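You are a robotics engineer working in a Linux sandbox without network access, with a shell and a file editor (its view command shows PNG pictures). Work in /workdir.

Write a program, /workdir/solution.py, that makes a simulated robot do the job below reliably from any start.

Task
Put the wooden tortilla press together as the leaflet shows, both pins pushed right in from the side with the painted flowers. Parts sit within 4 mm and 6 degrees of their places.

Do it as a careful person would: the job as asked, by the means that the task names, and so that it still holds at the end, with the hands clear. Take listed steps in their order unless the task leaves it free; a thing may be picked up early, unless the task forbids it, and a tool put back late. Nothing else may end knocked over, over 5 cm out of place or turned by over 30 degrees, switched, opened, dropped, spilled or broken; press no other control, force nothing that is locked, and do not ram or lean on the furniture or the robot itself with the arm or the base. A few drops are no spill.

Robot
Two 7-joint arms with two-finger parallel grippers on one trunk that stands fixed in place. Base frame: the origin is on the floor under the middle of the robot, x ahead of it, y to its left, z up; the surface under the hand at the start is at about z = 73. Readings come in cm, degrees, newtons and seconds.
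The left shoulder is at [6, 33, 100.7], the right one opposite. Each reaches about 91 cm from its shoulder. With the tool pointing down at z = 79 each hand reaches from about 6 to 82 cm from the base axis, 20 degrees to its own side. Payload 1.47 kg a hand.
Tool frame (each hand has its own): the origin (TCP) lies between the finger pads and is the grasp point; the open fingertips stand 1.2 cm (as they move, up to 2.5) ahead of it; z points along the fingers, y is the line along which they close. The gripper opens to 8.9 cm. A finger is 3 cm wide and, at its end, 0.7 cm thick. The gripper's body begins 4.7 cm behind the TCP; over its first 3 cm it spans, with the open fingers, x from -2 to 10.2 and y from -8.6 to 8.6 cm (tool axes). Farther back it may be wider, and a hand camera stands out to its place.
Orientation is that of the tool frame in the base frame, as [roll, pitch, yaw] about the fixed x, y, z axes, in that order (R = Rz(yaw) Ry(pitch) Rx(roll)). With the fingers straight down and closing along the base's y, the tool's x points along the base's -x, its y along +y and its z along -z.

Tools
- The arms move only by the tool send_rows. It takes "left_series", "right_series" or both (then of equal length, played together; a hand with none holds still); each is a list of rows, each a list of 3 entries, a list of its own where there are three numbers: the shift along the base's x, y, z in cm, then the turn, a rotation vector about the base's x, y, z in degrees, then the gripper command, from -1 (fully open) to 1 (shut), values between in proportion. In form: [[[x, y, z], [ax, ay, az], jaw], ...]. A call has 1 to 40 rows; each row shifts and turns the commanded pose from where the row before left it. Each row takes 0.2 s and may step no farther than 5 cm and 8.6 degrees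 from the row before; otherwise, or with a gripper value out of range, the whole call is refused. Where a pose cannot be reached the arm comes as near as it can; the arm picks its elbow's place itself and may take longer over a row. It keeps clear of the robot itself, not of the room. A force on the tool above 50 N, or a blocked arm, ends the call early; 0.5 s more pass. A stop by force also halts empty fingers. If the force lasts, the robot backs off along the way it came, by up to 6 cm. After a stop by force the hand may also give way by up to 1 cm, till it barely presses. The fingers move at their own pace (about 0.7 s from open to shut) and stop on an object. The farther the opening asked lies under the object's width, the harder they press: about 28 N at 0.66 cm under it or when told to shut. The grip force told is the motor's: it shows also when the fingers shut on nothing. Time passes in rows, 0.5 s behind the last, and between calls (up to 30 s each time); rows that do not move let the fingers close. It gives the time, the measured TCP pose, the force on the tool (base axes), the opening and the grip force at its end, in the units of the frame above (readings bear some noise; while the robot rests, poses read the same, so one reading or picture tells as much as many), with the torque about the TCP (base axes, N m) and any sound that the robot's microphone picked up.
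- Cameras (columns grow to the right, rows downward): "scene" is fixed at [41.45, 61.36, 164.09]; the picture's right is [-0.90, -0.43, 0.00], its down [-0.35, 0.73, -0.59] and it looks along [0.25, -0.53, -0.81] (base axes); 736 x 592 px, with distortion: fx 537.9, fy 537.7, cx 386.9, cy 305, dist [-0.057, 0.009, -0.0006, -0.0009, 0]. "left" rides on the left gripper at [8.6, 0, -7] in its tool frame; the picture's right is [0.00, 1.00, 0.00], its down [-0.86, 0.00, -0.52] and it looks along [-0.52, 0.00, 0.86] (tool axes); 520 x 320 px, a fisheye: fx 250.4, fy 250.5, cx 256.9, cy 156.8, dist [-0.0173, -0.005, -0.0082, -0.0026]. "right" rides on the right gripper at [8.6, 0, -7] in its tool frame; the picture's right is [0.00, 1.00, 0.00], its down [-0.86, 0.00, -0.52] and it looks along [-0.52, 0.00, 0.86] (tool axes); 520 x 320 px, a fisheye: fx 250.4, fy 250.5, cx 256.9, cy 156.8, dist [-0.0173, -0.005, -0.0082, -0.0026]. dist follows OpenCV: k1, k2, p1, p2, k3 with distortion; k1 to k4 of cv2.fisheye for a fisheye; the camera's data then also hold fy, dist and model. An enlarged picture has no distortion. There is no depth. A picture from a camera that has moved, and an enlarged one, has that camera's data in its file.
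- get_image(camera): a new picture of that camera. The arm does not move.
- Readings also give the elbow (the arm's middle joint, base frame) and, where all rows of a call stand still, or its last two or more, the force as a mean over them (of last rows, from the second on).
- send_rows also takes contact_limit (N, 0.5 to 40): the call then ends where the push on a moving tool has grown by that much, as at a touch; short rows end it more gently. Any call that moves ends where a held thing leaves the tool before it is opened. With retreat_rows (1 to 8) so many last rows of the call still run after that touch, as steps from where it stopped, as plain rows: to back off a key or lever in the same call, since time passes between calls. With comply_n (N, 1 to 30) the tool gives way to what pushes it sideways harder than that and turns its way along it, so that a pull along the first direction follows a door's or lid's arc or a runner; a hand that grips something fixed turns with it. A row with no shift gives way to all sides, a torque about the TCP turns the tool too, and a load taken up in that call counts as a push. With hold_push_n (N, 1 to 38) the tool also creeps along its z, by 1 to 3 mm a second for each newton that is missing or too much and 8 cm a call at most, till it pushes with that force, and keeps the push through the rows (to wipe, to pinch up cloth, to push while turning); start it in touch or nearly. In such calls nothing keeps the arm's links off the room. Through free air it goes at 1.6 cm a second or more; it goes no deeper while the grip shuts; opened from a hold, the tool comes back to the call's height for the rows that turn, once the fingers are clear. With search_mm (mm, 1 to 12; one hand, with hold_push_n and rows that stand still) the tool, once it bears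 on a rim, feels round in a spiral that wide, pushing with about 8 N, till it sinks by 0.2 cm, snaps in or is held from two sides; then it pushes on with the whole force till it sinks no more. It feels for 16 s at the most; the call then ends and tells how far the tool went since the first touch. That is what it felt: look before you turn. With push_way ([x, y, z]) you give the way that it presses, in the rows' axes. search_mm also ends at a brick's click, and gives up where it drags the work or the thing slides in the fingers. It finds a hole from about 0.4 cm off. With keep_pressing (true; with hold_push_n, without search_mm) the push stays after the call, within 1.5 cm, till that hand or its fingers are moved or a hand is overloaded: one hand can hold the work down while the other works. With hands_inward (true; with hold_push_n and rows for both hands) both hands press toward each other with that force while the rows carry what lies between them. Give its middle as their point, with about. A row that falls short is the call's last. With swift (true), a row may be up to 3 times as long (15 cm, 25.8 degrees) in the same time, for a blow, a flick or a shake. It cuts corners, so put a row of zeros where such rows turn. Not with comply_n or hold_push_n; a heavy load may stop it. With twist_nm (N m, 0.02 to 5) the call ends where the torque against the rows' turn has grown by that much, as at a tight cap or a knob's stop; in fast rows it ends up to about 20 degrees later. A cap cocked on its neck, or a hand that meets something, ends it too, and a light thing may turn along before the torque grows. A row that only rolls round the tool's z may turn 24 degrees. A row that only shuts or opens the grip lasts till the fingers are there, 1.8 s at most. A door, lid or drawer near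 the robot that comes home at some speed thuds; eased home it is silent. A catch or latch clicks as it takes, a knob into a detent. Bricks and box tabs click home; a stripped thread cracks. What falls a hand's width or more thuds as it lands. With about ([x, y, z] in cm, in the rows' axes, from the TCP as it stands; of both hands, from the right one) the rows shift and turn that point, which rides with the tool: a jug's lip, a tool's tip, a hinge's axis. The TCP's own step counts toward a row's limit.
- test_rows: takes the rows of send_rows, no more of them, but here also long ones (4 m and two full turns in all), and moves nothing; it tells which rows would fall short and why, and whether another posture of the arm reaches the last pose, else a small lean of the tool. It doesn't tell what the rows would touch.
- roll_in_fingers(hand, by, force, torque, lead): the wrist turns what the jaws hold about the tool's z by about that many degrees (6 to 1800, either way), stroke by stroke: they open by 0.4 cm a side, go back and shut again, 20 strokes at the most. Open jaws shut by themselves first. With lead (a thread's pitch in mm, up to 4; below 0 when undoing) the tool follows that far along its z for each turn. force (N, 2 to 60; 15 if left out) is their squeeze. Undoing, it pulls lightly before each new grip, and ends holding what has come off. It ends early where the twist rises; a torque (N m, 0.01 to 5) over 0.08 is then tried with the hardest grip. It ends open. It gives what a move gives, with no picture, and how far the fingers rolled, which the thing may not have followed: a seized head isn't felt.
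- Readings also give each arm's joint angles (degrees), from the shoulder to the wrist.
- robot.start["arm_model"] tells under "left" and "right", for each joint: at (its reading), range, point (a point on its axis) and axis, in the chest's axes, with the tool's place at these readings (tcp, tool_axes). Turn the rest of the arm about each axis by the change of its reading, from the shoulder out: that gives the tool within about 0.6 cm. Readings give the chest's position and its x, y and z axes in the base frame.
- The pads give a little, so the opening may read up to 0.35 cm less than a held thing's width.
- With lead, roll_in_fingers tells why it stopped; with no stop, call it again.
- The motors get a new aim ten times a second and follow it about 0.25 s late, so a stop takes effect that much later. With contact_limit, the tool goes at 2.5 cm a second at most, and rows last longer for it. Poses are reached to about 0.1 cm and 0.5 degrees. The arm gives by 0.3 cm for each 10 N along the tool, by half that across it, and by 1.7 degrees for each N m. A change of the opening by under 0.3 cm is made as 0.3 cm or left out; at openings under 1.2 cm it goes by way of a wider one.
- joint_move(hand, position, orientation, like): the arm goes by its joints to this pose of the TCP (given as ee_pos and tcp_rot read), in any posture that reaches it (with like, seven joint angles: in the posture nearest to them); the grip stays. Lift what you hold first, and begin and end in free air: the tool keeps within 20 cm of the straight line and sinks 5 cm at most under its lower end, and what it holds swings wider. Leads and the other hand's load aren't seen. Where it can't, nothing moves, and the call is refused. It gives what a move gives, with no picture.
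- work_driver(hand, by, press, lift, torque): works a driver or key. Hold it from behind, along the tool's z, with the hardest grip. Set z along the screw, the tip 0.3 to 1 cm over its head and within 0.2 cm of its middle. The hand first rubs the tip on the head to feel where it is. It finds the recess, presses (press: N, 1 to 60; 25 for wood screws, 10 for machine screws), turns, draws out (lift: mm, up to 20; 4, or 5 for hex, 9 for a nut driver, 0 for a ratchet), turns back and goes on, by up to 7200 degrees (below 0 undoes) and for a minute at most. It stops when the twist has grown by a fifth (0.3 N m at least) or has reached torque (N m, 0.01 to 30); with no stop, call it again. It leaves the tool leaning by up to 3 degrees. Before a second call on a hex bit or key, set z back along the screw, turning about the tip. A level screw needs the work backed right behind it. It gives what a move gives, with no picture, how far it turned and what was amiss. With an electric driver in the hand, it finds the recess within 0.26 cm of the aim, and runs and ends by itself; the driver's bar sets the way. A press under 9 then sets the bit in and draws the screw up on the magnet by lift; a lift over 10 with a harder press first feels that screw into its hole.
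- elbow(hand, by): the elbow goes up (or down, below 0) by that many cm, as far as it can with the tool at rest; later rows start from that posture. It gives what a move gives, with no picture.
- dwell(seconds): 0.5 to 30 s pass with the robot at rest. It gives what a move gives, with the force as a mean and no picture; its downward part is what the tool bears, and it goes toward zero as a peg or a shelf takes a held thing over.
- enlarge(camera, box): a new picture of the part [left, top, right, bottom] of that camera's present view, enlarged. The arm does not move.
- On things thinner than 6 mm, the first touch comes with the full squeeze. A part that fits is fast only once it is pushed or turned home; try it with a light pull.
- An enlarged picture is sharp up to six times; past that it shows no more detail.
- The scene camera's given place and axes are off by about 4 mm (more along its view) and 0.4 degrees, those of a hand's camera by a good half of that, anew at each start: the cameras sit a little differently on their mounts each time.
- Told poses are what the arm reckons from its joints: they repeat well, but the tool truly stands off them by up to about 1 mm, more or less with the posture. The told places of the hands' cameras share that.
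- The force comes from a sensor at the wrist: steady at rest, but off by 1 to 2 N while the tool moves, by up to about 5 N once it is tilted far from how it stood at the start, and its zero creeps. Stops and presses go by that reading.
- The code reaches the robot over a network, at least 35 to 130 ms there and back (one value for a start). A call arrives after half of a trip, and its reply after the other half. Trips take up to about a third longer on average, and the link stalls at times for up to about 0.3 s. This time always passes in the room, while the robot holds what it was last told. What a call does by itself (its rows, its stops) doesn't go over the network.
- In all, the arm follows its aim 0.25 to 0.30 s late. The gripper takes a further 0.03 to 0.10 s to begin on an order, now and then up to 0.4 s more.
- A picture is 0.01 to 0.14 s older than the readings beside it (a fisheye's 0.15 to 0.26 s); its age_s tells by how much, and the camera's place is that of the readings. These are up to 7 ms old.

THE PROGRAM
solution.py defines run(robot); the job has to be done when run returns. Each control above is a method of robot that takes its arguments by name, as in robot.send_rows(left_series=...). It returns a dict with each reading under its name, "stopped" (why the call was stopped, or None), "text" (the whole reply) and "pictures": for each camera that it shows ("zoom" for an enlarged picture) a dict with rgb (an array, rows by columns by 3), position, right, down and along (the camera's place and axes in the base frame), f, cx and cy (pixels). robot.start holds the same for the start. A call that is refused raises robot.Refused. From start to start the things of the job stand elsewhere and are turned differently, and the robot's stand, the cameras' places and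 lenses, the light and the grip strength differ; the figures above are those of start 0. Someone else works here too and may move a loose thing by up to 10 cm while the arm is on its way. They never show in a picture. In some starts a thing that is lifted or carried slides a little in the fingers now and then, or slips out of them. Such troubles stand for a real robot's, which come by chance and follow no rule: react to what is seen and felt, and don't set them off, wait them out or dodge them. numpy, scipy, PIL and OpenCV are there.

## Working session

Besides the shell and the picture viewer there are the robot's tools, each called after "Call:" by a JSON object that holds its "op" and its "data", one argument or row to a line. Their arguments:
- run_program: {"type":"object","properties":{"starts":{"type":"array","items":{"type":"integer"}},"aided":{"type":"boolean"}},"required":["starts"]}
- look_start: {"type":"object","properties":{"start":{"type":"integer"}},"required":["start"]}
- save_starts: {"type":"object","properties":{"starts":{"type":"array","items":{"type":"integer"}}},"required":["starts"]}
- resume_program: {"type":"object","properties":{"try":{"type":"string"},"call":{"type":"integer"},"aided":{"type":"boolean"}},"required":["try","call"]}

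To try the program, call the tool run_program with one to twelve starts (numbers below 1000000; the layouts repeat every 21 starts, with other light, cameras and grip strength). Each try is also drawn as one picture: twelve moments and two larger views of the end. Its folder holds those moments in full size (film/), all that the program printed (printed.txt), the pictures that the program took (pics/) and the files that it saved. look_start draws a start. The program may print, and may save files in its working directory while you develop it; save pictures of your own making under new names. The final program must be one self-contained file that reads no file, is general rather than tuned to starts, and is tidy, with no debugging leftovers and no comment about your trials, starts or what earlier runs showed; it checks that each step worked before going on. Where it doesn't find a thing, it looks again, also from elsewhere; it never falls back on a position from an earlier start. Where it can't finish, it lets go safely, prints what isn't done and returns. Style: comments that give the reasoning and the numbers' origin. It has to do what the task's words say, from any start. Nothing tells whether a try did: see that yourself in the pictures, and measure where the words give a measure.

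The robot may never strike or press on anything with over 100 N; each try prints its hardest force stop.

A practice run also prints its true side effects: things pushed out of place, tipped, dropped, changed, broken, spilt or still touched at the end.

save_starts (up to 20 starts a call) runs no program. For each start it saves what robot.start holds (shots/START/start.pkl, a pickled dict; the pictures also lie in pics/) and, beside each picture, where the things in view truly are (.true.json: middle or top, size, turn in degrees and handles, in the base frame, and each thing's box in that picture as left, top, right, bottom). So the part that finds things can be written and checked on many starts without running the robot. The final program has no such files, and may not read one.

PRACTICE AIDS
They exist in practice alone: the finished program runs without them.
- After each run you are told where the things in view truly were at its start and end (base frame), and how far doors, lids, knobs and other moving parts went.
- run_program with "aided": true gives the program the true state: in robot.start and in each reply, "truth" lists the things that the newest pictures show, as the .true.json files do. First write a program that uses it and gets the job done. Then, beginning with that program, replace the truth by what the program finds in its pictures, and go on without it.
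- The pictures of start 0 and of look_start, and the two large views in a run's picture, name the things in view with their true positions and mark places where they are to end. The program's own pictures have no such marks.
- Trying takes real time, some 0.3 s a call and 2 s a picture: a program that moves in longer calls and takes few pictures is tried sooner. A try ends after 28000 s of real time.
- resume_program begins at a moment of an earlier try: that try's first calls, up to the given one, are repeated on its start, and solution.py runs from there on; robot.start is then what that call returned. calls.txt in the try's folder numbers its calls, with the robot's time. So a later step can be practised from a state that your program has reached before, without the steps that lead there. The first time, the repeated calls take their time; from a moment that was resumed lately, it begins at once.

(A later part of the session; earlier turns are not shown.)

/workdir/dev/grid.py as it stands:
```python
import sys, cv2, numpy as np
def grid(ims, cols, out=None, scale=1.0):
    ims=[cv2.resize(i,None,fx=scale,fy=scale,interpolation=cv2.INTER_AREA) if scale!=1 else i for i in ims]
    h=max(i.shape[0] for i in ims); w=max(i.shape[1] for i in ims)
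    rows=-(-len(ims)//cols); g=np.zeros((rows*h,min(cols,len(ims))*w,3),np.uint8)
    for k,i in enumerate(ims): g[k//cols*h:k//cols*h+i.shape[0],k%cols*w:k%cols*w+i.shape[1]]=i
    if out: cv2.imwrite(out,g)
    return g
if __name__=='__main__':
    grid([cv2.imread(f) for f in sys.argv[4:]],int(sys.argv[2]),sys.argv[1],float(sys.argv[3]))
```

```bash
cd /workdir && cat dev/build.py dev/lib.py && cat dev/src/10_geom.py
```

```text
#!/usr/bin/env python3
# build.py [extra files...] : concatenates src/*.py (+ experiment files) into solution.py
import glob,sys
open('/workdir/solution.py','w').write(''.join(open(f).read() for f in sorted(glob.glob('/workdir/dev/src/*.py'))+sys.argv[1:]))
import glob, pickle, json, sys, time
sys.path.insert(0,'/workdir/dev')
from grid import grid
for f in sorted(glob.glob('/workdir/dev/src/*.py')): exec(compile(open(f).read(),f,'exec'))
np.set_printoptions(precision=2,suppress=True,linewidth=170)
def draw(view,bodies,hide=None,scale=1,col=(0,255,0),im=None):
    if im is None: im=cv2.resize(view.picture['rgb'][:,:,::-1],None,fx=scale,fy=scale,interpolation=cv2.INTER_CUBIC)
    for shape,T in bodies:
        if len(shape.points):
            e=Edges(view,loose(shape,T,1,1),bodies if hide is None else hide,0.05)
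            if not e.count: continue
            good=((np.abs(e.misses()[0])<np.hypot(0.05*e.scale,.9)[:,None])*e.weight).max(1)>.15
            for u,g in zip(e.pixels,good): cv2.circle(im,(int((u[0]+.5)*scale),int((u[1]+.5)*scale)),1 if scale>1 else 0,col if g else (255,0,255),-1)
        else:
            for h in shape.hulls:
                for k,sx in enumerate(h.simplices):
                    for j,nb in enumerate(h.neighbors[k]):
                        if nb>k and h.equations[k,:3]@h.equations[nb,:3]<.99:
                            a,b=h.points[np.delete(sx,j)]; u,ok=view.project(apply(T,np.linspace(a,b,40)))
                            for p in u[ok]: im[int(p[1]*scale),int(p[0]*scale)]=(255,255,0)
    return im
def tool_of(r,h): return pose(r[h+'_ee_pos'],Rotation.from_euler('xyz',r[h+'_tcp_rot'],degrees=True).as_matrix())
import copy
import functools
import itertools

import cv2
import numpy as np
from scipy.spatial import ConvexHull
from scipy.spatial.transform import Rotation

# --------------------------------------------------------------------------
# Poses: 4 x 4 matrices, cm and degrees
# --------------------------------------------------------------------------

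X, Y, Z = np.eye(3)


def pose(at=(0, 0, 0), turn=(0, 0, 0)):
    """A pose from a position and a rotation vector or matrix."""
    T = np.eye(4)
    turn = np.asarray(turn, float)
    T[:3, :3] = turn if turn.ndim == 2 else cv2.Rodrigues(np.radians(turn))[0]
    T[:3, 3] = at
    return T


def turned(axis, angle):
    return pose(turn=np.asarray(axis) * angle)


def shifted(T, by):
    return pose(by) @ T


def inv(T):
    return pose(-T[:3, :3].T @ T[:3, 3], T[:3, :3].T)


def apply(T, points):
    return np.asarray(points) @ T[:3, :3].T + T[:3, 3]


def rotvec(T):
    return Rotation.from_matrix(T[:3, :3]).as_rotvec(degrees=True)


def unit(v):
    v = np.asarray(v, float)
    return v / np.maximum(np.linalg.norm(v, axis=-1, keepdims=True), 1e-9)


def heading(v):
    return np.degrees(np.arctan2(v[1], v[0]))


def wrap(angle):
    return (angle + 180) % 360 - 180


def angle_between(a, b):
    return np.degrees(np.arccos(np.clip(unit(a) @ unit(b), -1, 1)))


def gap(A, B, point=(0, 0, 0)):
    """How far two poses of one thing differ: (cm at its point, degrees)."""
    return np.linalg.norm(apply(A, point) - apply(B, point)), np.linalg.norm(rotvec(inv(A) @ B))


# --------------------------------------------------------------------------
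# Shapes: convex pieces (what hides and what collides) and edges (what is seen)
# --------------------------------------------------------------------------

class Shape:
    """Each edge is kept with the normals of its two faces; from these a view
    tells whether it is an outline, a visible crease, or not to be seen."""

    def __init__(self, material=None):
        self.material = self.current = material
        self.pieces, self.hulls, self.lines, self.line_materials = [], [], [], []

    def made_of(self, material):
        """Sets the material of what is added from here on."""
        self.current = material
        return self

    def solid(self, points):
        hull = ConvexHull(points)
        middle = (hull.min_bound + hull.max_bound) / 2
        self.pieces.append((np.unique(hull.equations.round(5), axis=0), middle,
                            np.linalg.norm(hull.points - middle, axis=1).max()))
        self.hulls.append(hull)
        return self

    def prism(self, profile, y0, y1, frame=np.eye(4), seen=True):
        """A convex (x, z) profile, listed anticlockwise, drawn out along y."""
        a = np.array([[x, y0, z] for x, z in profile], float)
        b = a + [0, y1 - y0, 0]
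        side = unit(np.cross(Y, np.roll(a, -1, 0) - a))
        for i in range(len(a) * seen):
            for p, q, m, n in ((a[i - 1], a[i], side[i - 1], -Y), (b[i - 1], b[i], side[i - 1], Y),
                               (a[i], b[i], side[i - 1], side[i])):
                self.line(p, q, m, n, frame)
        return self.solid(apply(frame, np.vstack([a, b])))

    def box(self, xs, ys, zs, frame=np.eye(4), seen=True):
        return self.prism(rounded(xs, zs), *ys, frame, seen)

    def lathe(self, profile, frame=np.eye(4), sides=32):
        """A (y, radius) profile turned about y."""
        angles = np.arange(sides) * 2 * np.pi / sides
        spokes = np.c_[np.cos(angles), 0 * angles, np.sin(angles)]
        rings = [y * Y + r * spokes for y, r in profile]
        faces = [np.tile(-Y, (sides, 1))]
        for a, b in zip(rings, rings[1:]):
            faces.append(unit(np.cross(b - a, np.roll(a + b, -1, 0) - a - b)))
        faces.append(np.tile(Y, (sides, 1)))
        for k, ring in enumerate(rings):
            for i in range(sides):
                self.line(ring[i - 1], ring[i], faces[k][i - 1], faces[k + 1][i - 1], frame)
                if k:
                    self.line(rings[k - 1][i], ring[i], faces[k][i - 1], faces[k][i], frame)
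        return self.solid(apply(frame, np.vstack([ring[::4] for ring in rings])))

    def rim(self, points, normal):
        """The rim of a hole in a face; it shows as long as the face does."""
        for p, q in zip(points, np.roll(points, -1, 0)):
            self.line(p, q, normal, 0 * normal)
        return self

    def bore(self, radius, half_length):
        """The rims of a hole along y through the origin."""
        angles = np.arange(20) * np.pi / 10
        for side in (-1, 1):
            self.rim(np.c_[radius * np.cos(angles), 0 * angles + side * half_length,
                           radius * np.sin(angles)], side * Y)
        return self

    def line(self, p, q, m, n, frame=np.eye(4)):
        self.lines.append([apply(frame, p), apply(frame, q), frame[:3, :3] @ m, frame[:3, :3] @ n])
        self.line_materials.append(self.current)

    def done(self, spacing=0.25):
        """Spreads sample points along the edges."""
        self.corners = np.vstack([hull.points for hull in self.hulls])
        self.middle = (self.corners.min(0) + self.corners.max(0)) / 2
        self.radius = np.linalg.norm(self.corners - self.middle, axis=1).max()
        lines = np.array(self.lines).reshape(-1, 4, 3)
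        length = np.linalg.norm(lines[:, 1] - lines[:, 0], axis=1)
        count = np.ceil(length / spacing).astype(int)
        self.index = np.repeat(np.arange(len(lines)), count)
        self.share = np.concatenate([(np.arange(n) + 0.5) / n for n in count] + [[]])
        p, q, self.face_a, self.face_b = lines[self.index].transpose(1, 0, 2)
        self.points = p + (q - p) * self.share[:, None]
        self.tangent = unit(q - p)
        self.step = (length / np.maximum(count, 1))[self.index]
        self.materials = np.array(self.line_materials)[self.index]
        return self

    def skin(self):
        """Points on the pieces' faces, about 0.6 cm apart, for collision checks."""
        points = []
        for hull in self.hulls:
            for a, b, c in hull.points[hull.simplices]:
                n = int(max(np.linalg.norm([a - b, b - c, c - a], axis=1)) / 0.4) + 1
                i, j = np.triu_indices(n + 1)
                points.append(a + np.outer(i / n, b - a) + np.outer(1 - j / n, c - a))
        points = np.vstack([self.corners] + points)
        return points[np.unique(np.round(points / 0.6), axis=0, return_index=True)[1]]

    def hides(self, eye, points, margin=0.0):
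        """Which sight lines from the eye to the points run through the shape."""
        hidden = np.zeros(len(points), bool)
        sight = points - eye
        far = np.maximum((sight ** 2).sum(1), 1e-9)
        for planes, middle, radius in self.pieces:
            along = np.clip(sight @ (middle - eye) / far, 0, 1)
            near = np.flatnonzero(((eye + sight * along[:, None] - middle) ** 2).sum(1)
                                  < (radius + 2 * abs(margin)) ** 2)
            if len(near):
                height = planes[:, :3] @ eye + planes[:, 3] - margin
                rate = sight[near] @ planes[:, :3].T
                rate[np.abs(rate) < 1e-9] = 1e-9
                cut = -height / rate
                enters = np.where(rate < 0, cut, 0).max(1).clip(0, None)
                leaves = np.where(rate > 0, cut, 1).min(1).clip(None, 1)
                hidden[near] |= enters < leaves
        return hidden

    def distances(self, points, enough=3.0):
        """The points' distances from the shape (below 0 inside), never overstated."""
        least = np.full(len(points), float(enough))
        for planes, middle, radius in self.pieces:
            near = np.flatnonzero(((points - middle) ** 2).sum(1) < (radius + enough) ** 2)
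            least[near] = np.minimum(least[near], (points[near] @ planes[:, :3].T + planes[:, 3]).max(1))
        return least


def rounded(xs, zs, radii=(0, 0, 0, 0)):
    """A rectangle's profile; the corners' radii run anticlockwise from low x, low z."""
    profile = []
    for k, (i, j) in enumerate(((0, 0), (1, 0), (1, 1), (0, 1))):
        r = radii[k]
        x, z = xs[i] + r * (1 - 2 * i), zs[j] + r * (1 - 2 * j)
        for a in np.radians(180 + 90 * k + np.linspace(0, 90, 6 if r else 1)):
            profile.append((x + r * np.cos(a), z + r * np.sin(a)))
    return profile
```

```bash
cd /workdir && cat dev/src/20_models.py dev/src/30_vision.py
```

```text
# --------------------------------------------------------------------------
# The kit. Press frame: origin in the middle of the base's top, x from the
# short posts to the tall ones, y away from the flowers (the way the pins go
# in), z up. A part's origin is the middle of its hole, a pin's is under its
# head, so that in the finished press all frames are parallel. The sizes are
# the product's own, measured in close-up pictures.
# --------------------------------------------------------------------------

PALE, DARK, RED, STEEL, WHITE = range(5)
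HINGE_X, POST_Y = 11.3, 2.5          # the mortises' middles
MORTISE_DEPTH = 2.5
PLATE_HINGE_Z, LEVER_HINGE_Z = 3.4, 6.1
POST_FACE_Y = POST_Y + 0.9           # a pin's head ends against this face
POST_TOP = 1.6                       # above the hole
HEAD_LENGTH, SHAFT_LENGTH = 1.85, 7.95
BOARD_Z, TABLE_Z = -3.4, -4.3


def make_post(length):
    # The edges are eased, so that the post looks 0.2 mm smaller on each side
    # than its 3 x 1.8 cm, and the last 2.2 mm of the foot are chamfered.
    foot = POST_TOP - length
    post = Shape(PALE).prism(rounded((-1.478, 1.478), (foot + 0.22, POST_TOP), (0, 0, 0.66, 0.66)),
                             -0.88, 0.88)
    post.box((-1.3, 1.3), (-0.7, 0.7), (foot, foot + 0.3), seen=False)
    return post.bore(0.54, 0.88).done()


def make_base():
    base = Shape(DARK).box((-14.5, 14.5), (-8.6, 8.6), (BOARD_Z, 0))
    rim = np.array([[-1, -1, 0], [1, -1, 0], [1, 1, 0], [-1, 1, 0]]) * [1.543, 0.962, 0]
    for x in (-HINGE_X, HINGE_X):
        for y in (-POST_Y, POST_Y):
            base.rim(rim + [x, y, 0], Z)
    return base.done()


def make_fittings():
    """The cleats and the pins' rests on the board."""
    fittings = Shape(PALE)
    for x in (20.15, 26.25):
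        for y in (0.7, 3.3, 8.2, 10.8):
            fittings.box((x - 1.25, x + 1.25), (y - 0.3, y + 0.3), (BOARD_Z, BOARD_Z + 0.8), seen=False)
    for x in (20.1, 27.1):
        for y in (-13.3, -8.5):
            fittings.box((x - 1.2, x + 1.2), (y - 0.42, y + 0.42), (BOARD_Z, BOARD_Z + 1.7), seen=False)
    return fittings.done()


BASE = make_base()
FITTINGS = make_fittings()
BOARD = Shape(WHITE).box((-37, 37), (-20, 16), (TABLE_Z, BOARD_Z)).done()
TABLE = Shape().box((-90, 90), (-52, 45), (TABLE_Z - 4, TABLE_Z), seen=False).done()
LEAFLET = Shape(WHITE).box((-21.2, 21.2), (0, 0.4), (0, 29.9)).done()
LEAFLET_PLACE = pose((0, 17.3, TABLE_Z), -X * 25)
SHORT_POST, TALL_POST = make_post(7.5), make_post(10.2)
PLATE = (Shape(DARK).box((3.12, 19.42), (-8.16, 8.16), (-3.4, -1.4))
         .prism(rounded((-1.5, 19.2), (-1.4, 1.4), (0.7, 0, 0.7, 0.7)), -1.487, 1.487)
         .bore(0.56, 1.487).done())
LEVER = (Shape(PALE).prism(rounded((-18.3, 1.39), (-1.29, 1.29), (0, 0.7, 0.7, 0)), -1.49, 1.49)
         .lathe([(18.3, 1.23), (19.6, 0.96), (22.3, 1.12), (25.8, 1.24), (27.7, 1.2), (28.25, 0.98)],
                turned(Z, 90))
         .bore(0.56, 1.49).done())
PIN = (Shape(RED).lathe([(-HEAD_LENGTH, 0.85), (0.1 - HEAD_LENGTH, 1.02), (0.35 - HEAD_LENGTH, 1.15),
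                         (-0.6, 1.15), (0, 1.05)])
       .made_of(STEEL).lathe([(0, 0.48), (SHAFT_LENGTH - 0.5, 0.48), (SHAFT_LENGTH, 0.16)]).done())


# --------------------------------------------------------------------------
# The hand, in its tool frame
# --------------------------------------------------------------------------

FULL_OPENING = 8.89


def fingertip(opening):
    """How far the tips stand ahead of the TCP. Each finger swings on a 5.5 cm
    link, which takes it from 1.2 cm when open to 2.5 cm when nearly shut."""
    return np.sqrt(5.5 ** 2 - (opening / 2 - 0.9) ** 2) - 3.0


@functools.lru_cache(maxsize=None)
def hand_shape(opening, with_camera=True):
    hand, tip, pad = Shape(), fingertip(opening), opening / 2

    def both_sides(*slices):
        for side in (-1, 1):
            hand.solid([(x * half_width, side * y, z) for half_width, y, z in slices for x in (-1, 1)])

    both_sides((1.5, pad, tip), (1.5, pad + 0.7, tip), (1.5, pad, tip - 4), (1.5, pad + 0.7, tip - 4))
    both_sides((0.9, pad + 0.3, tip - 1.1), (0.9, pad + 1.35, tip - 1.1), (1.0, pad + 0.3, tip - 5.3),
               (1.0, pad + 1.6, tip - 3.9))
    both_sides((1.6, pad + 0.3, tip - 4.1), (1.6, pad + 1.8, tip - 3.9), (1.6, pad + 3.6, tip - 5.5),
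               (1.6, pad + 4.1, tip - 6.6), (1.6, 4.6, -9.5), (1.6, 1.3, -7.5))
    hand.solid([(x * half_width, y * half_span, z) for x in (-1, 1) for y in (-1, 1)
                for half_width, half_span, z in ((2, 3.2, -4.7), (2.4, 5.0, -8), (3.8, 4.6, -11), (3.8, 3.8, -15))])
    if with_camera:
        hand.box((6.8, 10.8), (-1.9, 1.9), (-9.8, -5.2), seen=False)     # the camera,
        hand.box((2.0, 8.0), (-1.0, 1.0), (-10.5, -7.6), seen=False)     # its bracket
        hand.box((-4.6, 4.6), (-4.6, 4.6), (-30, -15), seen=False)       # and the wrist
    return hand.done()


# --------------------------------------------------------------------------
# Pictures, and the fit of known shapes to the edges in them
# --------------------------------------------------------------------------

def soft(value, width):
    return np.clip(0.5 + value / width, 0, 1)


def chroma(rgb):
    """Log ratios red/green and green/blue: they don't change in a shadow."""
    log = np.log(np.maximum(rgb, 0) + 5)
    return log[..., :2] - log[..., 1:]


class Estimate:
    """A pose to be fitted: T0 moved about a pivot, with a spread (cm, degrees)
    for each of the six ways along and about the given axes."""

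    def __init__(self, T0, shift, turn, pivot=(0, 0, 0), axes=np.eye(3), shape=None):
        self.T0, self.shape, self.frame = T0, shape, pose(apply(T0, pivot), axes)
        self.sigma = np.r_[np.broadcast_to(shift, 3), np.broadcast_to(turn, 3)]
        self.x = np.zeros(6)
        self.support, self.seen, self.spread = 0.0, 0.0, self.sigma

    @property
    def T(self):
        return self.frame @ pose(self.x[:3], self.x[3:]) @ inv(self.frame) @ self.T0


def loose(shape, T, shift, turn, axes=np.eye(3)):
    return Estimate(T, shift, turn, shape.middle, axes, shape)


class Camera:
    """What is learnt about one camera: its colour cast and how it really sits."""

    def __init__(self, on_hand):
        self.on_hand = on_hand
        self.white = np.array([0.05, 0.12])       # warm room light, till the board has been seen
        error = 0.25 if on_hand else 0.45         # cm and degrees, from the robot's description
        self.mount = Estimate(np.eye(4), error, error)


class View:
    def __init__(self, picture, camera, robot_bodies):
        self.picture, self.camera, self.robot_bodies = picture, camera, robot_bodies
        axes = np.c_[picture["right"], picture["down"], picture["along"]]
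        self.told = pose(picture["position"], Rotation.from_matrix(axes).as_matrix())
        self.image = cv2.GaussianBlur(picture["rgb"].astype(np.float32), (0, 0), 0.7)
        self.size = np.array(self.image.shape[1::-1])
        self.f = np.array([picture["f"], picture.get("fy", picture["f"])])
        # An arm stands up to 1 mm off its told pose, differently in each posture.
        self.wobble = Estimate(np.eye(4), *[0.05 if camera.on_hand else 0.002] * 2)
        self.maps_white = None

    @property
    def T(self):
        return self.told @ self.camera.mount.T @ self.wobble.T

    def project(self, points):
        """Pixels of the points, and which of them lie in the picture."""
        q = apply(inv(self.T), points)
        p, model = self.picture, self.picture.get("model")
        ahead = q[:, 2] > 0.35 * np.hypot(q[:, 0], q[:, 1]) + 0.5
        xy = q[:, :2] / np.maximum(q[:, 2:], 0.1)
        r2 = (xy ** 2).sum(1, keepdims=True) + 1e-12
        if model == "fisheye":
            theta = np.arctan(np.sqrt(r2))
            xy = xy * theta * np.polyval([*p["dist"][::-1], 1], theta ** 2) / np.sqrt(r2)
            ahead &= theta[:, 0] < 1.0            # the image circle ends there
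        elif model:
            k1, k2, p1, p2, k3 = p["dist"]
            xy = (xy * np.polyval([k3, k2, k1, 1], r2) + 2 * xy[:, :1] * xy[:, 1:] * [p1, p2]
                  + (r2 + 2 * xy ** 2) * [p2, p1])
            ahead &= r2[:, 0] < 1.5
        pixels = xy * self.f + [p["cx"], p["cy"]]
        return pixels, ahead & (pixels > 2).all(1) & (pixels < self.size - 3).all(1)

    def unhidden(self, points, bodies, margin=-0.04):
        """Which points neither the bodies nor the robot hide."""
        eye, clear = self.T[:3, 3], np.ones(len(points), bool)
        for group, extra in ((self.robot_bodies, 0.08), (bodies, margin)):
            for shape, T in group:
                back = inv(T)
                clear[clear] = ~shape.hides(apply(back, eye), apply(back, points[clear]), extra)
        return clear

    @property
    def maps(self):
        """For each pixel and material, how well the colour fits (0 to 1).

        Against the board's white, redness (the first ratio less the second) is
        under -0.1 for the pale wood, 0.1 to 0.25 for the dark wood and over
        0.5 for the pins' heads. Steel and board are both grey."""
        if self.maps_white is not self.camera.white:
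            self.maps_white = self.camera.white
            a, b = np.moveaxis(chroma(self.image) - self.camera.white.astype(np.float32), 2, 0)
            lit = soft(self.image.max(2) - 22, 12)
            pale = soft(b - 0.2, 0.12) * soft(b - a - 0.01, 0.08) * soft(a - 0.05, 0.08)
            dark = soft(a - b - 0.075, 0.06) * soft(0.38 - a + b, 0.12) * soft(a - 0.02, 0.08)
            red = soft(a - b - 0.4, 0.14)
            grey = soft(0.16 - np.hypot(a, b), 0.14)
            self._maps = [pale * lit, dark * lit, red * lit, grey, grey * lit]
        return self._maps

    def sample(self, image, pixels):
        pixels = pixels.astype(np.float32)
        return cv2.remap(image, pixels[..., 0], pixels[..., 1], cv2.INTER_LINEAR,
                         borderMode=cv2.BORDER_REPLICATE)

    def lookup(self, image, points, bodies):
        """The image's values at the points, and which of these are in sight."""
        pixels, seen = self.project(points)
        seen[seen] = self.unhidden(points[seen], bodies)
        column, row = np.round(pixels.clip(0, self.size - 1)).astype(int).T
        return image[row, column], seen


class Edges:
    """The edge points of one shape in one view, each with the three likeliest
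    steps in the picture along its normal."""

    def __init__(self, view, target, bodies, reach):
        self.view, self.target = view, target
        shape, T = target.shape, target.T
        sight = unit(apply(inv(T), view.T[:3, 3]) - shape.points)
        a, b = (shape.face_a * sight).sum(1), (shape.face_b * sight).sum(1)
        rim = ~shape.face_b.any(1)
        outline = (a * b < 0) & ~rim
        crease = ((shape.face_a * shape.face_b).sum(1) < 0.7) & (a > 0.15) & (b > 0.15)
        chosen = np.flatnonzero(outline | crease | (rim & (a > 0.2)))
        points = apply(T, shape.points[chosen])
        pixels, seen = view.project(points)
        seen[seen] = view.unhidden(points[seen], bodies)
        chosen, points, pixels = chosen[seen], points[seen], pixels[seen]
        self.count = len(chosen)
        if not self.count:
            return
        tangent = (view.project(points + 0.01 * shape.tangent[chosen] @ T[:3, :3].T)[0] - pixels) * 100
        self.length = np.linalg.norm(tangent, axis=1) * shape.step[chosen]
        tangent = unit(tangent)
        normal = tangent[:, ::-1] * [-1, 1]
        outward = (shape.face_a + shape.face_b)[chosen] @ T[:3, :3].T
        flip = ((view.project(points + 0.01 * outward)[0] - pixels) * normal).sum(1) < 0
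        normal[flip] *= -1
        self.local, self.pixels, self.normal = shape.points[chosen], pixels, normal
        self.kind = np.where(outline, 0, np.where(rim, 1, 2))[chosen]
        self.scale = view.f[0] / np.linalg.norm(points - view.T[:3, 3], axis=1)    # pixels per cm
        self.search(shape.materials[chosen], tangent, reach)

    def search(self, materials, tangent, reach):
        view = self.view
        radius = int(np.clip(2.5 * reach * np.median(self.scale), 3, 70))
        offsets = np.arange(-radius - 5, radius + 6)
        line = self.pixels[:, None] + self.normal[:, None] * offsets[:, None]
        rgb = sum(view.sample(view.image, line + tangent[:, None] * k) for k in (-1.2, 0, 1.2)) / 3
        match = np.zeros(line.shape[:2], np.float32)
        for material in set(materials):
            match[materials == material] = view.sample(view.maps[material], line[materials == material])

        def at(values, k):
            return values[:, 5 + k:values.shape[1] - 5 + k]

        step = np.linalg.norm(np.gradient(rgb, axis=1), axis=2)
        level = 0.02 * rgb.mean(2) + 1.2
        # Steel mirrors the room in bright stripes; only its change of hue counts.
        steel = materials == STEEL
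        step[steel] = np.linalg.norm(np.gradient(chroma(rgb[steel]), axis=1), axis=2) * 60
        level[steel] = 1.5
        inside = (at(match, -2) + at(match, -3) + at(match, -4)) / 3
        outside = (at(match, 2) + at(match, 3) + at(match, 4)) / 3
        kind = self.kind[:, None]
        colour = np.where(kind == 0, (0.03 + inside) * (1 - 0.7 * outside),
                          np.where(kind == 1, 0.1 + 0.7 * np.maximum(inside, outside), 0.4 * inside * outside))
        colour[steel] = (inside * (inside - outside).clip(0, 1))[steel]
        left, mid, right = at(step, -1), at(step, 0), at(step, 1)
        strength = mid ** 2 / (mid ** 2 + at(level, 0) ** 2 * 2)
        weight = np.where((mid > left) & (mid >= right), strength * colour, 0)
        place = offsets[5:-5] + 0.5 * (left - right) / np.minimum(left - 2 * mid + right, -1e-6)
        best = np.argsort(-weight * np.exp(-(offsets[5:-5] / radius) ** 2), axis=1)[:, :3]
        self.weight = np.take_along_axis(weight, best, 1)
        self.place = np.take_along_axis(place, best, 1).clip(-100, 100)

    def misses(self):
        """Pixels from each edge point to its three candidates, and the points."""
        points = apply(self.target.T, self.local)
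        pixels = self.view.project(points)[0]
        return self.place - ((pixels - self.pixels) * self.normal).sum(1, keepdims=True), points, pixels

    def equations(self, tolerance, columns):
        """Weighted residuals and their derivatives by each estimate in columns."""
        miss, points, pixels = self.misses()
        sigma = np.hypot(tolerance * self.scale, 0.5)
        share = self.weight * np.exp(-0.5 * (miss / sigma[:, None]) ** 2)
        residual = (share * miss).sum(1) / (share.sum(1) + 1e-9)
        # Errors along an edge go together over some 12 pixels.
        weight = share.sum(1) / (share.sum(1) + 0.12) * np.minimum(self.length / 12, 1) / sigma ** 2
        slope = np.stack([((self.view.project(points + 0.01 * axis)[0] - pixels) * self.normal).sum(1)
                          for axis in (X, Y, Z)], 1) * 100
        jacobian = np.zeros((self.count, 6 * len(columns)))
        for k, estimate in enumerate(columns):
            if estimate is self.target:
                frame, sign = estimate.frame @ pose(estimate.x[:3]), 1
            elif estimate is self.view.wobble or estimate is self.view.camera.mount:
                frame, sign = self.view.T, -1
            else:
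                continue
            turning = np.radians(np.cross(points - frame[:3, 3], slope))
            jacobian[:, 6 * k:6 * k + 6] = sign * np.c_[slope @ frame[:3, :3], turning @ frame[:3, :3]]
        return jacobian, residual, weight

    def support(self):
        """Length (cm) of the outline that the picture bears out, and of all of it."""
        miss = self.misses()[0]
        near = np.abs(miss) < np.hypot(0.05 * self.scale, 0.9)[:, None]
        length = self.length / self.scale * (self.kind < 2)
        return length @ np.minimum((self.weight * near).max(1) / 0.3, 1), length.sum()


def fit(views, targets, bodies, reach=0.5, also=()):
    """Moves the targets (and the cameras' estimates in also) till their edges lie
    on those in the views. The search narrows from reach (cm) round by round.
    Each target gets its support (0 to 1), the outline seen (cm) and its spread."""
    columns = [*targets, *also]
    prior = np.concatenate([estimate.sigma for estimate in columns]) ** -2.0
    while True:
        hiding = list(bodies) + [(target.shape, target.T) for target in targets]
        groups = [Edges(view, target, hiding, reach) for view in views for target in targets]
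        groups = [group for group in groups if group.count]
        for tolerance in reach * np.array([1, 1, 0.7, 0.5, 0.35]):
            normal = np.diag(prior)
            pull = -prior * np.concatenate([estimate.x for estimate in columns])
            for group in groups:
                jacobian, residual, weight = group.equations(tolerance, columns)
                normal += (jacobian.T * weight) @ jacobian
                pull += (jacobian.T * weight) @ residual
            for estimate, change in zip(columns, np.linalg.solve(normal, pull).reshape(-1, 6)):
                estimate.x = estimate.x + change
        if reach < 0.06:
            break
        reach *= 0.5
    for target, spread in zip(targets, np.sqrt(np.diag(np.linalg.inv(normal))).reshape(-1, 6)):
        found, target.seen = np.sum([(0, 0)] + [g.support() for g in groups if g.target is target], 0)
        target.support, target.spread = found / max(target.seen, 3.0), spread
```

```bash
cd /workdir && cat dev/src/40_robot.py dev/x_survey.py; ls dev dev/src runs shots
```

```text
# --------------------------------------------------------------------------
# The arms
# --------------------------------------------------------------------------

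class Trouble(Exception):
    """A step didn't work out; the caller looks again and tries anew."""


TOOL_DOWN = np.diag([-1.0, 1, -1])      # fingers down, the camera on the robot's side


def tool_pose(at, yaw=0.0, swing=(0, 0, 0)):
    return pose(at, swing) @ turned(Z, yaw) @ pose(turn=TOOL_DOWN)


def swing_and_yaw(T):
    """Splits a tool's orientation into its lean from the vertical and its yaw."""
    swing = unit(np.cross(-Z, T[:3, 2])) * angle_between(-Z, T[:3, 2])
    return swing, heading((pose(turn=-swing) @ T)[:3, 0]) - 180


def glide(A, B, step=3.5, turn=7.0, extra_yaw=0.0):
    """The poses after A on a straight line to B. Lean and yaw change evenly, and
    extra_yaw of a full turn takes the long way round."""
    (swing_a, yaw_a), (swing_b, yaw_b) = swing_and_yaw(A), swing_and_yaw(B)
    shift, swing, yaw = B[:3, 3] - A[:3, 3], swing_b - swing_a, wrap(yaw_b - yaw_a) + extra_yaw
    count = int(max(np.linalg.norm(shift) / step, (np.linalg.norm(swing) + abs(yaw)) / turn)) + 1
    return [tool_pose(A[:3, 3] + s * shift, yaw_a + s * yaw, swing_a + s * swing)
            for s in np.arange(1, count + 1) / count]


def limb(a, b, radius):
    """A rod round the line from a to b, standing for a link of an arm."""
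    ball = radius * unit([v for v in itertools.product((-1, 0, 1), repeat=3) if any(v)])
    return Shape().solid(np.vstack([a + ball, b + ball])).done(), np.eye(4)


class Arm:
    # From the arm model: shoulder to elbow, elbow to wrist, the wrist's offsets
    # along and across the tool, and the forearm axis's angle to its link.
    UPPER, FORE, ALONG, ACROSS, CRANK = 29.77, 35.12, 24.7, 7.6, np.radians(12.75)

    def __init__(self, rig, name):
        self.rig, self.name, self.side = rig, name, 1 if name == "left" else -1
        self.model = rig.robot.start["arm_model"][name]
        self.chest = pose(rig.state["chest position"], np.transpose(rig.state["chest axes"]))
        self.shoulder = apply(self.chest, self.model["point"][0])
        self.jaw = -1.0
        self.load = None          # the part in the fingers
        self.grip = None          # and its pose in the tool frame
        self.park = tool_pose((26, 47 * self.side, 103), 20 * self.side)

    def reading(self, what):
        return np.array(self.rig.state[f"{self.name}_{what}"], float)

    @property
    def T(self):
        return pose(self.reading("ee_pos"),
                    Rotation.from_euler("xyz", self.reading("tcp_rot"), degrees=True).as_matrix())

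    @property
    def opening(self):
        return float(self.reading("gripper_width"))

    def bodies(self):
        """The hand and the links as they stand now."""
        moved, points = self.chest, []
        for point, axis, change in zip(self.model["point"], self.model["axis"],
                                       self.reading("joint angles") - self.model["at"]):
            points.append(apply(moved, point))
            moved = moved @ pose(point) @ turned(axis, change) @ pose(-np.array(point))
        hub = apply(self.T, -self.ALONG * Z)
        return [(hand_shape(round(self.opening, 1)), self.T), limb(points[0], points[2], 8),
                limb(points[3], points[4], 10), limb(points[4], hub, 6.5)]

    def posture(self, poses):
        """For each tool pose, with the elbow up: the spare reach (cm), the
        wrist's bend, and the last joint's angle. A straight or side-turned wrist
        counts as no bend, as the arm swings its elbow about wildly there."""
        poses = np.asarray(poses)
        z = poses[:, :3, 2]
        hub = poses[:, :3, 3] - self.ALONG * z - self.shoulder

        def across(v):
            return unit(v - z * (v * z).sum(1, keepdims=True))

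        outward = offset = across(hub * [1, 1, 0] + 0.3 * np.linalg.norm(hub, axis=1, keepdims=True) * Z)
        for _ in range(6):
            wrist = hub - self.ACROSS * offset
            d = np.linalg.norm(wrist, axis=1)
            inner = np.arccos(np.clip((d ** 2 + self.FORE ** 2 - self.UPPER ** 2) / (2 * d * self.FORE), -1, 1))
            pitch = (np.arcsin(wrist[:, 2] / d) - inner - self.CRANK)[:, None]
            forearm = unit(wrist * [1, 1, 0]) * np.cos(pitch) + Z * np.sin(pitch)
            offset = across(forearm)
        bend = np.degrees(np.arccos((forearm * z).sum(1).clip(-1, 1))) * ((offset * outward).sum(1) > 0.3)
        roll = np.degrees(np.arctan2((offset * poses[:, :3, 1]).sum(1), (offset * poses[:, :3, 0]).sum(1)))
        return self.UPPER + self.FORE - d, bend * (d > 17), roll * self.side

    def strain(self, poses):
        """0 for an easy pose, more near the arm's limits, infinite beyond them."""
        spare, bend, roll = self.posture(poses)
        cost = (np.maximum(3.5 - spare, 0) / 2 + np.maximum(28 - bend, 0) / 12
                + np.maximum(np.abs(roll) - 165, 0) / 20)
        return np.where((spare > 0.9) & (bend > 16), cost, np.inf)

    def rows(self, poses, jaw):
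        rows, last = [], self.T
        for T in poses:
            rows.append([(T[:3, 3] - last[:3, 3]).tolist(), rotvec(T @ inv(last)).tolist(), float(jaw)])
            last = T
        return rows

    def reaches(self, poses):
        """Asks the robot whether it can follow the poses. Long rows will do for that."""
        stride = len(poses) // 38 + 1
        rows = self.rows(poses[::-stride][::-1], self.jaw)
        try:
            return "fall short" not in self.rig.robot.test_rows(**{self.name + "_series": rows})["text"]
        except self.rig.robot.Refused:
            return False

    def follow(self, poses, opening=None, **options):
        """Plays the poses, and tells why the arm stopped, if it did."""
        if opening is not None:
            self.jaw = float(np.clip(1 - 2 * opening / FULL_OPENING, -1, 1))
        rows = self.rows(poses, self.jaw)
        for first in range(0, len(rows), 40):
            self.rig.state = self.rig.robot.send_rows(
                **{self.name + "_series": rows[first:first + 40]}, **options)
            if self.rig.state["stopped"]:
                return self.rig.state["stopped"]
        return None

    def go(self, T, step=1.5, **options):
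        """A straight move that comes to rest, since pictures lag the arm."""
        return self.follow(glide(self.T, T, step, min(4 * step, 7)) + [T], **options)

    def fingers(self, opening):
        self.follow([self.T], opening)


class Rig:
    """The robot's two arms and three cameras."""

    def __init__(self, robot):
        self.robot, self.state = robot, robot.start
        self.left, self.right = self.arms = Arm(self, "left"), Arm(self, "right")
        self.cameras = {name: Camera(name != "scene") for name in ("scene", "left", "right")}
        self.wide = {name: self.view(name, picture) for name, picture in robot.start["pictures"].items()}
        self.camera_in_tool = {arm: inv(arm.T) @ self.wide[arm.name].told for arm in self.arms}

    def other(self, arm):
        return self.left if arm is self.right else self.right

    def view(self, name, picture):
        bodies = []
        for arm in self.arms:
            if arm.name == name:
                bodies.append((hand_shape(round(arm.opening, 1), False), arm.T))
            else:
                bodies += arm.bodies()
        return View(picture, self.cameras[name], bodies)

    def look(self, name):
        self.wide[name] = self.view(name, self.robot.get_image(camera=name)["pictures"][name])
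        return self.wide[name]

    def zoom(self, name, points):
        """An enlarged picture round those of the points that the camera can see."""
        wide = copy.copy(self.wide[name])
        for arm in self.arms:
            if arm.name == name:
                wide.told = arm.T @ self.camera_in_tool[arm]
        pixels, seen = wide.project(np.asarray(points))
        if not seen.any():
            return self.look(name)
        low, high = pixels[seen].min(0), pixels[seen].max(0)
        half = np.maximum((high - low) / 2 + 8, wide.size.min() / 9)
        box = np.r_[np.maximum((low + high) / 2 - half, 0), np.minimum((low + high) / 2 + half, wide.size)]
        reply = self.robot.enlarge(camera=name, box=[int(v) for v in box])
        return self.view(name, reply["pictures"]["zoom"])

import pickle
def run(robot):
    np.set_printoptions(precision=2,suppress=True,linewidth=170)
    rig=Rig(robot); log=[]
    pin=[t for t in robot.start['truth'] if t['name']=='press pin'][0]['centre']
    P=pose((pin[0]+11.6,pin[1]+20.1,77.3),-Z*90)
    for n in rig.wide: log.append((n,robot.start['pictures'][n],{k:v for k,v in rig.state.items() if k!='pictures'}))
    def snap(n):
        v=rig.look(n); log.append((n,v.picture,dict(rig.state)))
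    def go(arm,T,opening=None):
        ps=glide(arm.T,T)+[T]*2
        s=arm.follow(ps,opening)
        print(arm.name,s,'err',arm.T[:3,3]-T[:3,3],rotvec(arm.T@inv(T)),arm.reading('joint angles'),np.ravel(arm.posture([T])))
    for a in rig.arms: go(a,a.park)
    snap('scene')
    for a in rig.arms:
        k=-a.side
        for (x,y,z,yaw,o) in [(16,-36,25,-10,8.89),(24,-18,22,-15,3),(30,-3,20,20,3),(8,-4,20,-65,8.89),(8,-12,16,-10,1.8)]:
            go(a,tool_pose(apply(P,(k*x,y,z)),k*yaw),o); snap(a.name)
        if a is rig.right:
            for d in ([.03,0,0],[.05,0,0],[-.05,0,0],[0,.1,0],[0,-.1,0],[0,0,0],[0,0,0],[0,0,-.2],[.2,0,0]):
                T=a.T; a.follow([shifted(T,d)]*2); print(d,a.T[:3,3]-T[:3,3],rotvec(a.T@inv(T)),a.reading('ft_force'))
            for d in ([.3,0,0],[0,.3,0],[0,0,.3],[0,0,-.3]):
                T=a.T; a.follow([T@pose(turn=d)]*2); print(d,a.T[:3,3]-T[:3,3],rotvec(inv(T)@a.T))
        go(a,a.park,8.89)
    pickle.dump((robot.start,log),open('survey.pkl','wb'))
dev:
build.py
col.py
g.png
g2.png
grid.py
leaf.png
leaf.py
lib.py
m0.png
m1.png
m2.png
m3.png
m4.png
meas.py
mont.py
src
t1.py
t2.py
tmp
x_survey.py

dev/src:
10_geom.py
20_models.py
30_vision.py
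40_robot.py

runs:
002_start0
003_start0
004_start19
005_start0
005_start17
005_start4
005_start8

shots:
0
1
10
11
12
13
14
15
16
17
18
19
2
3
4
5
6
7
8
9
```

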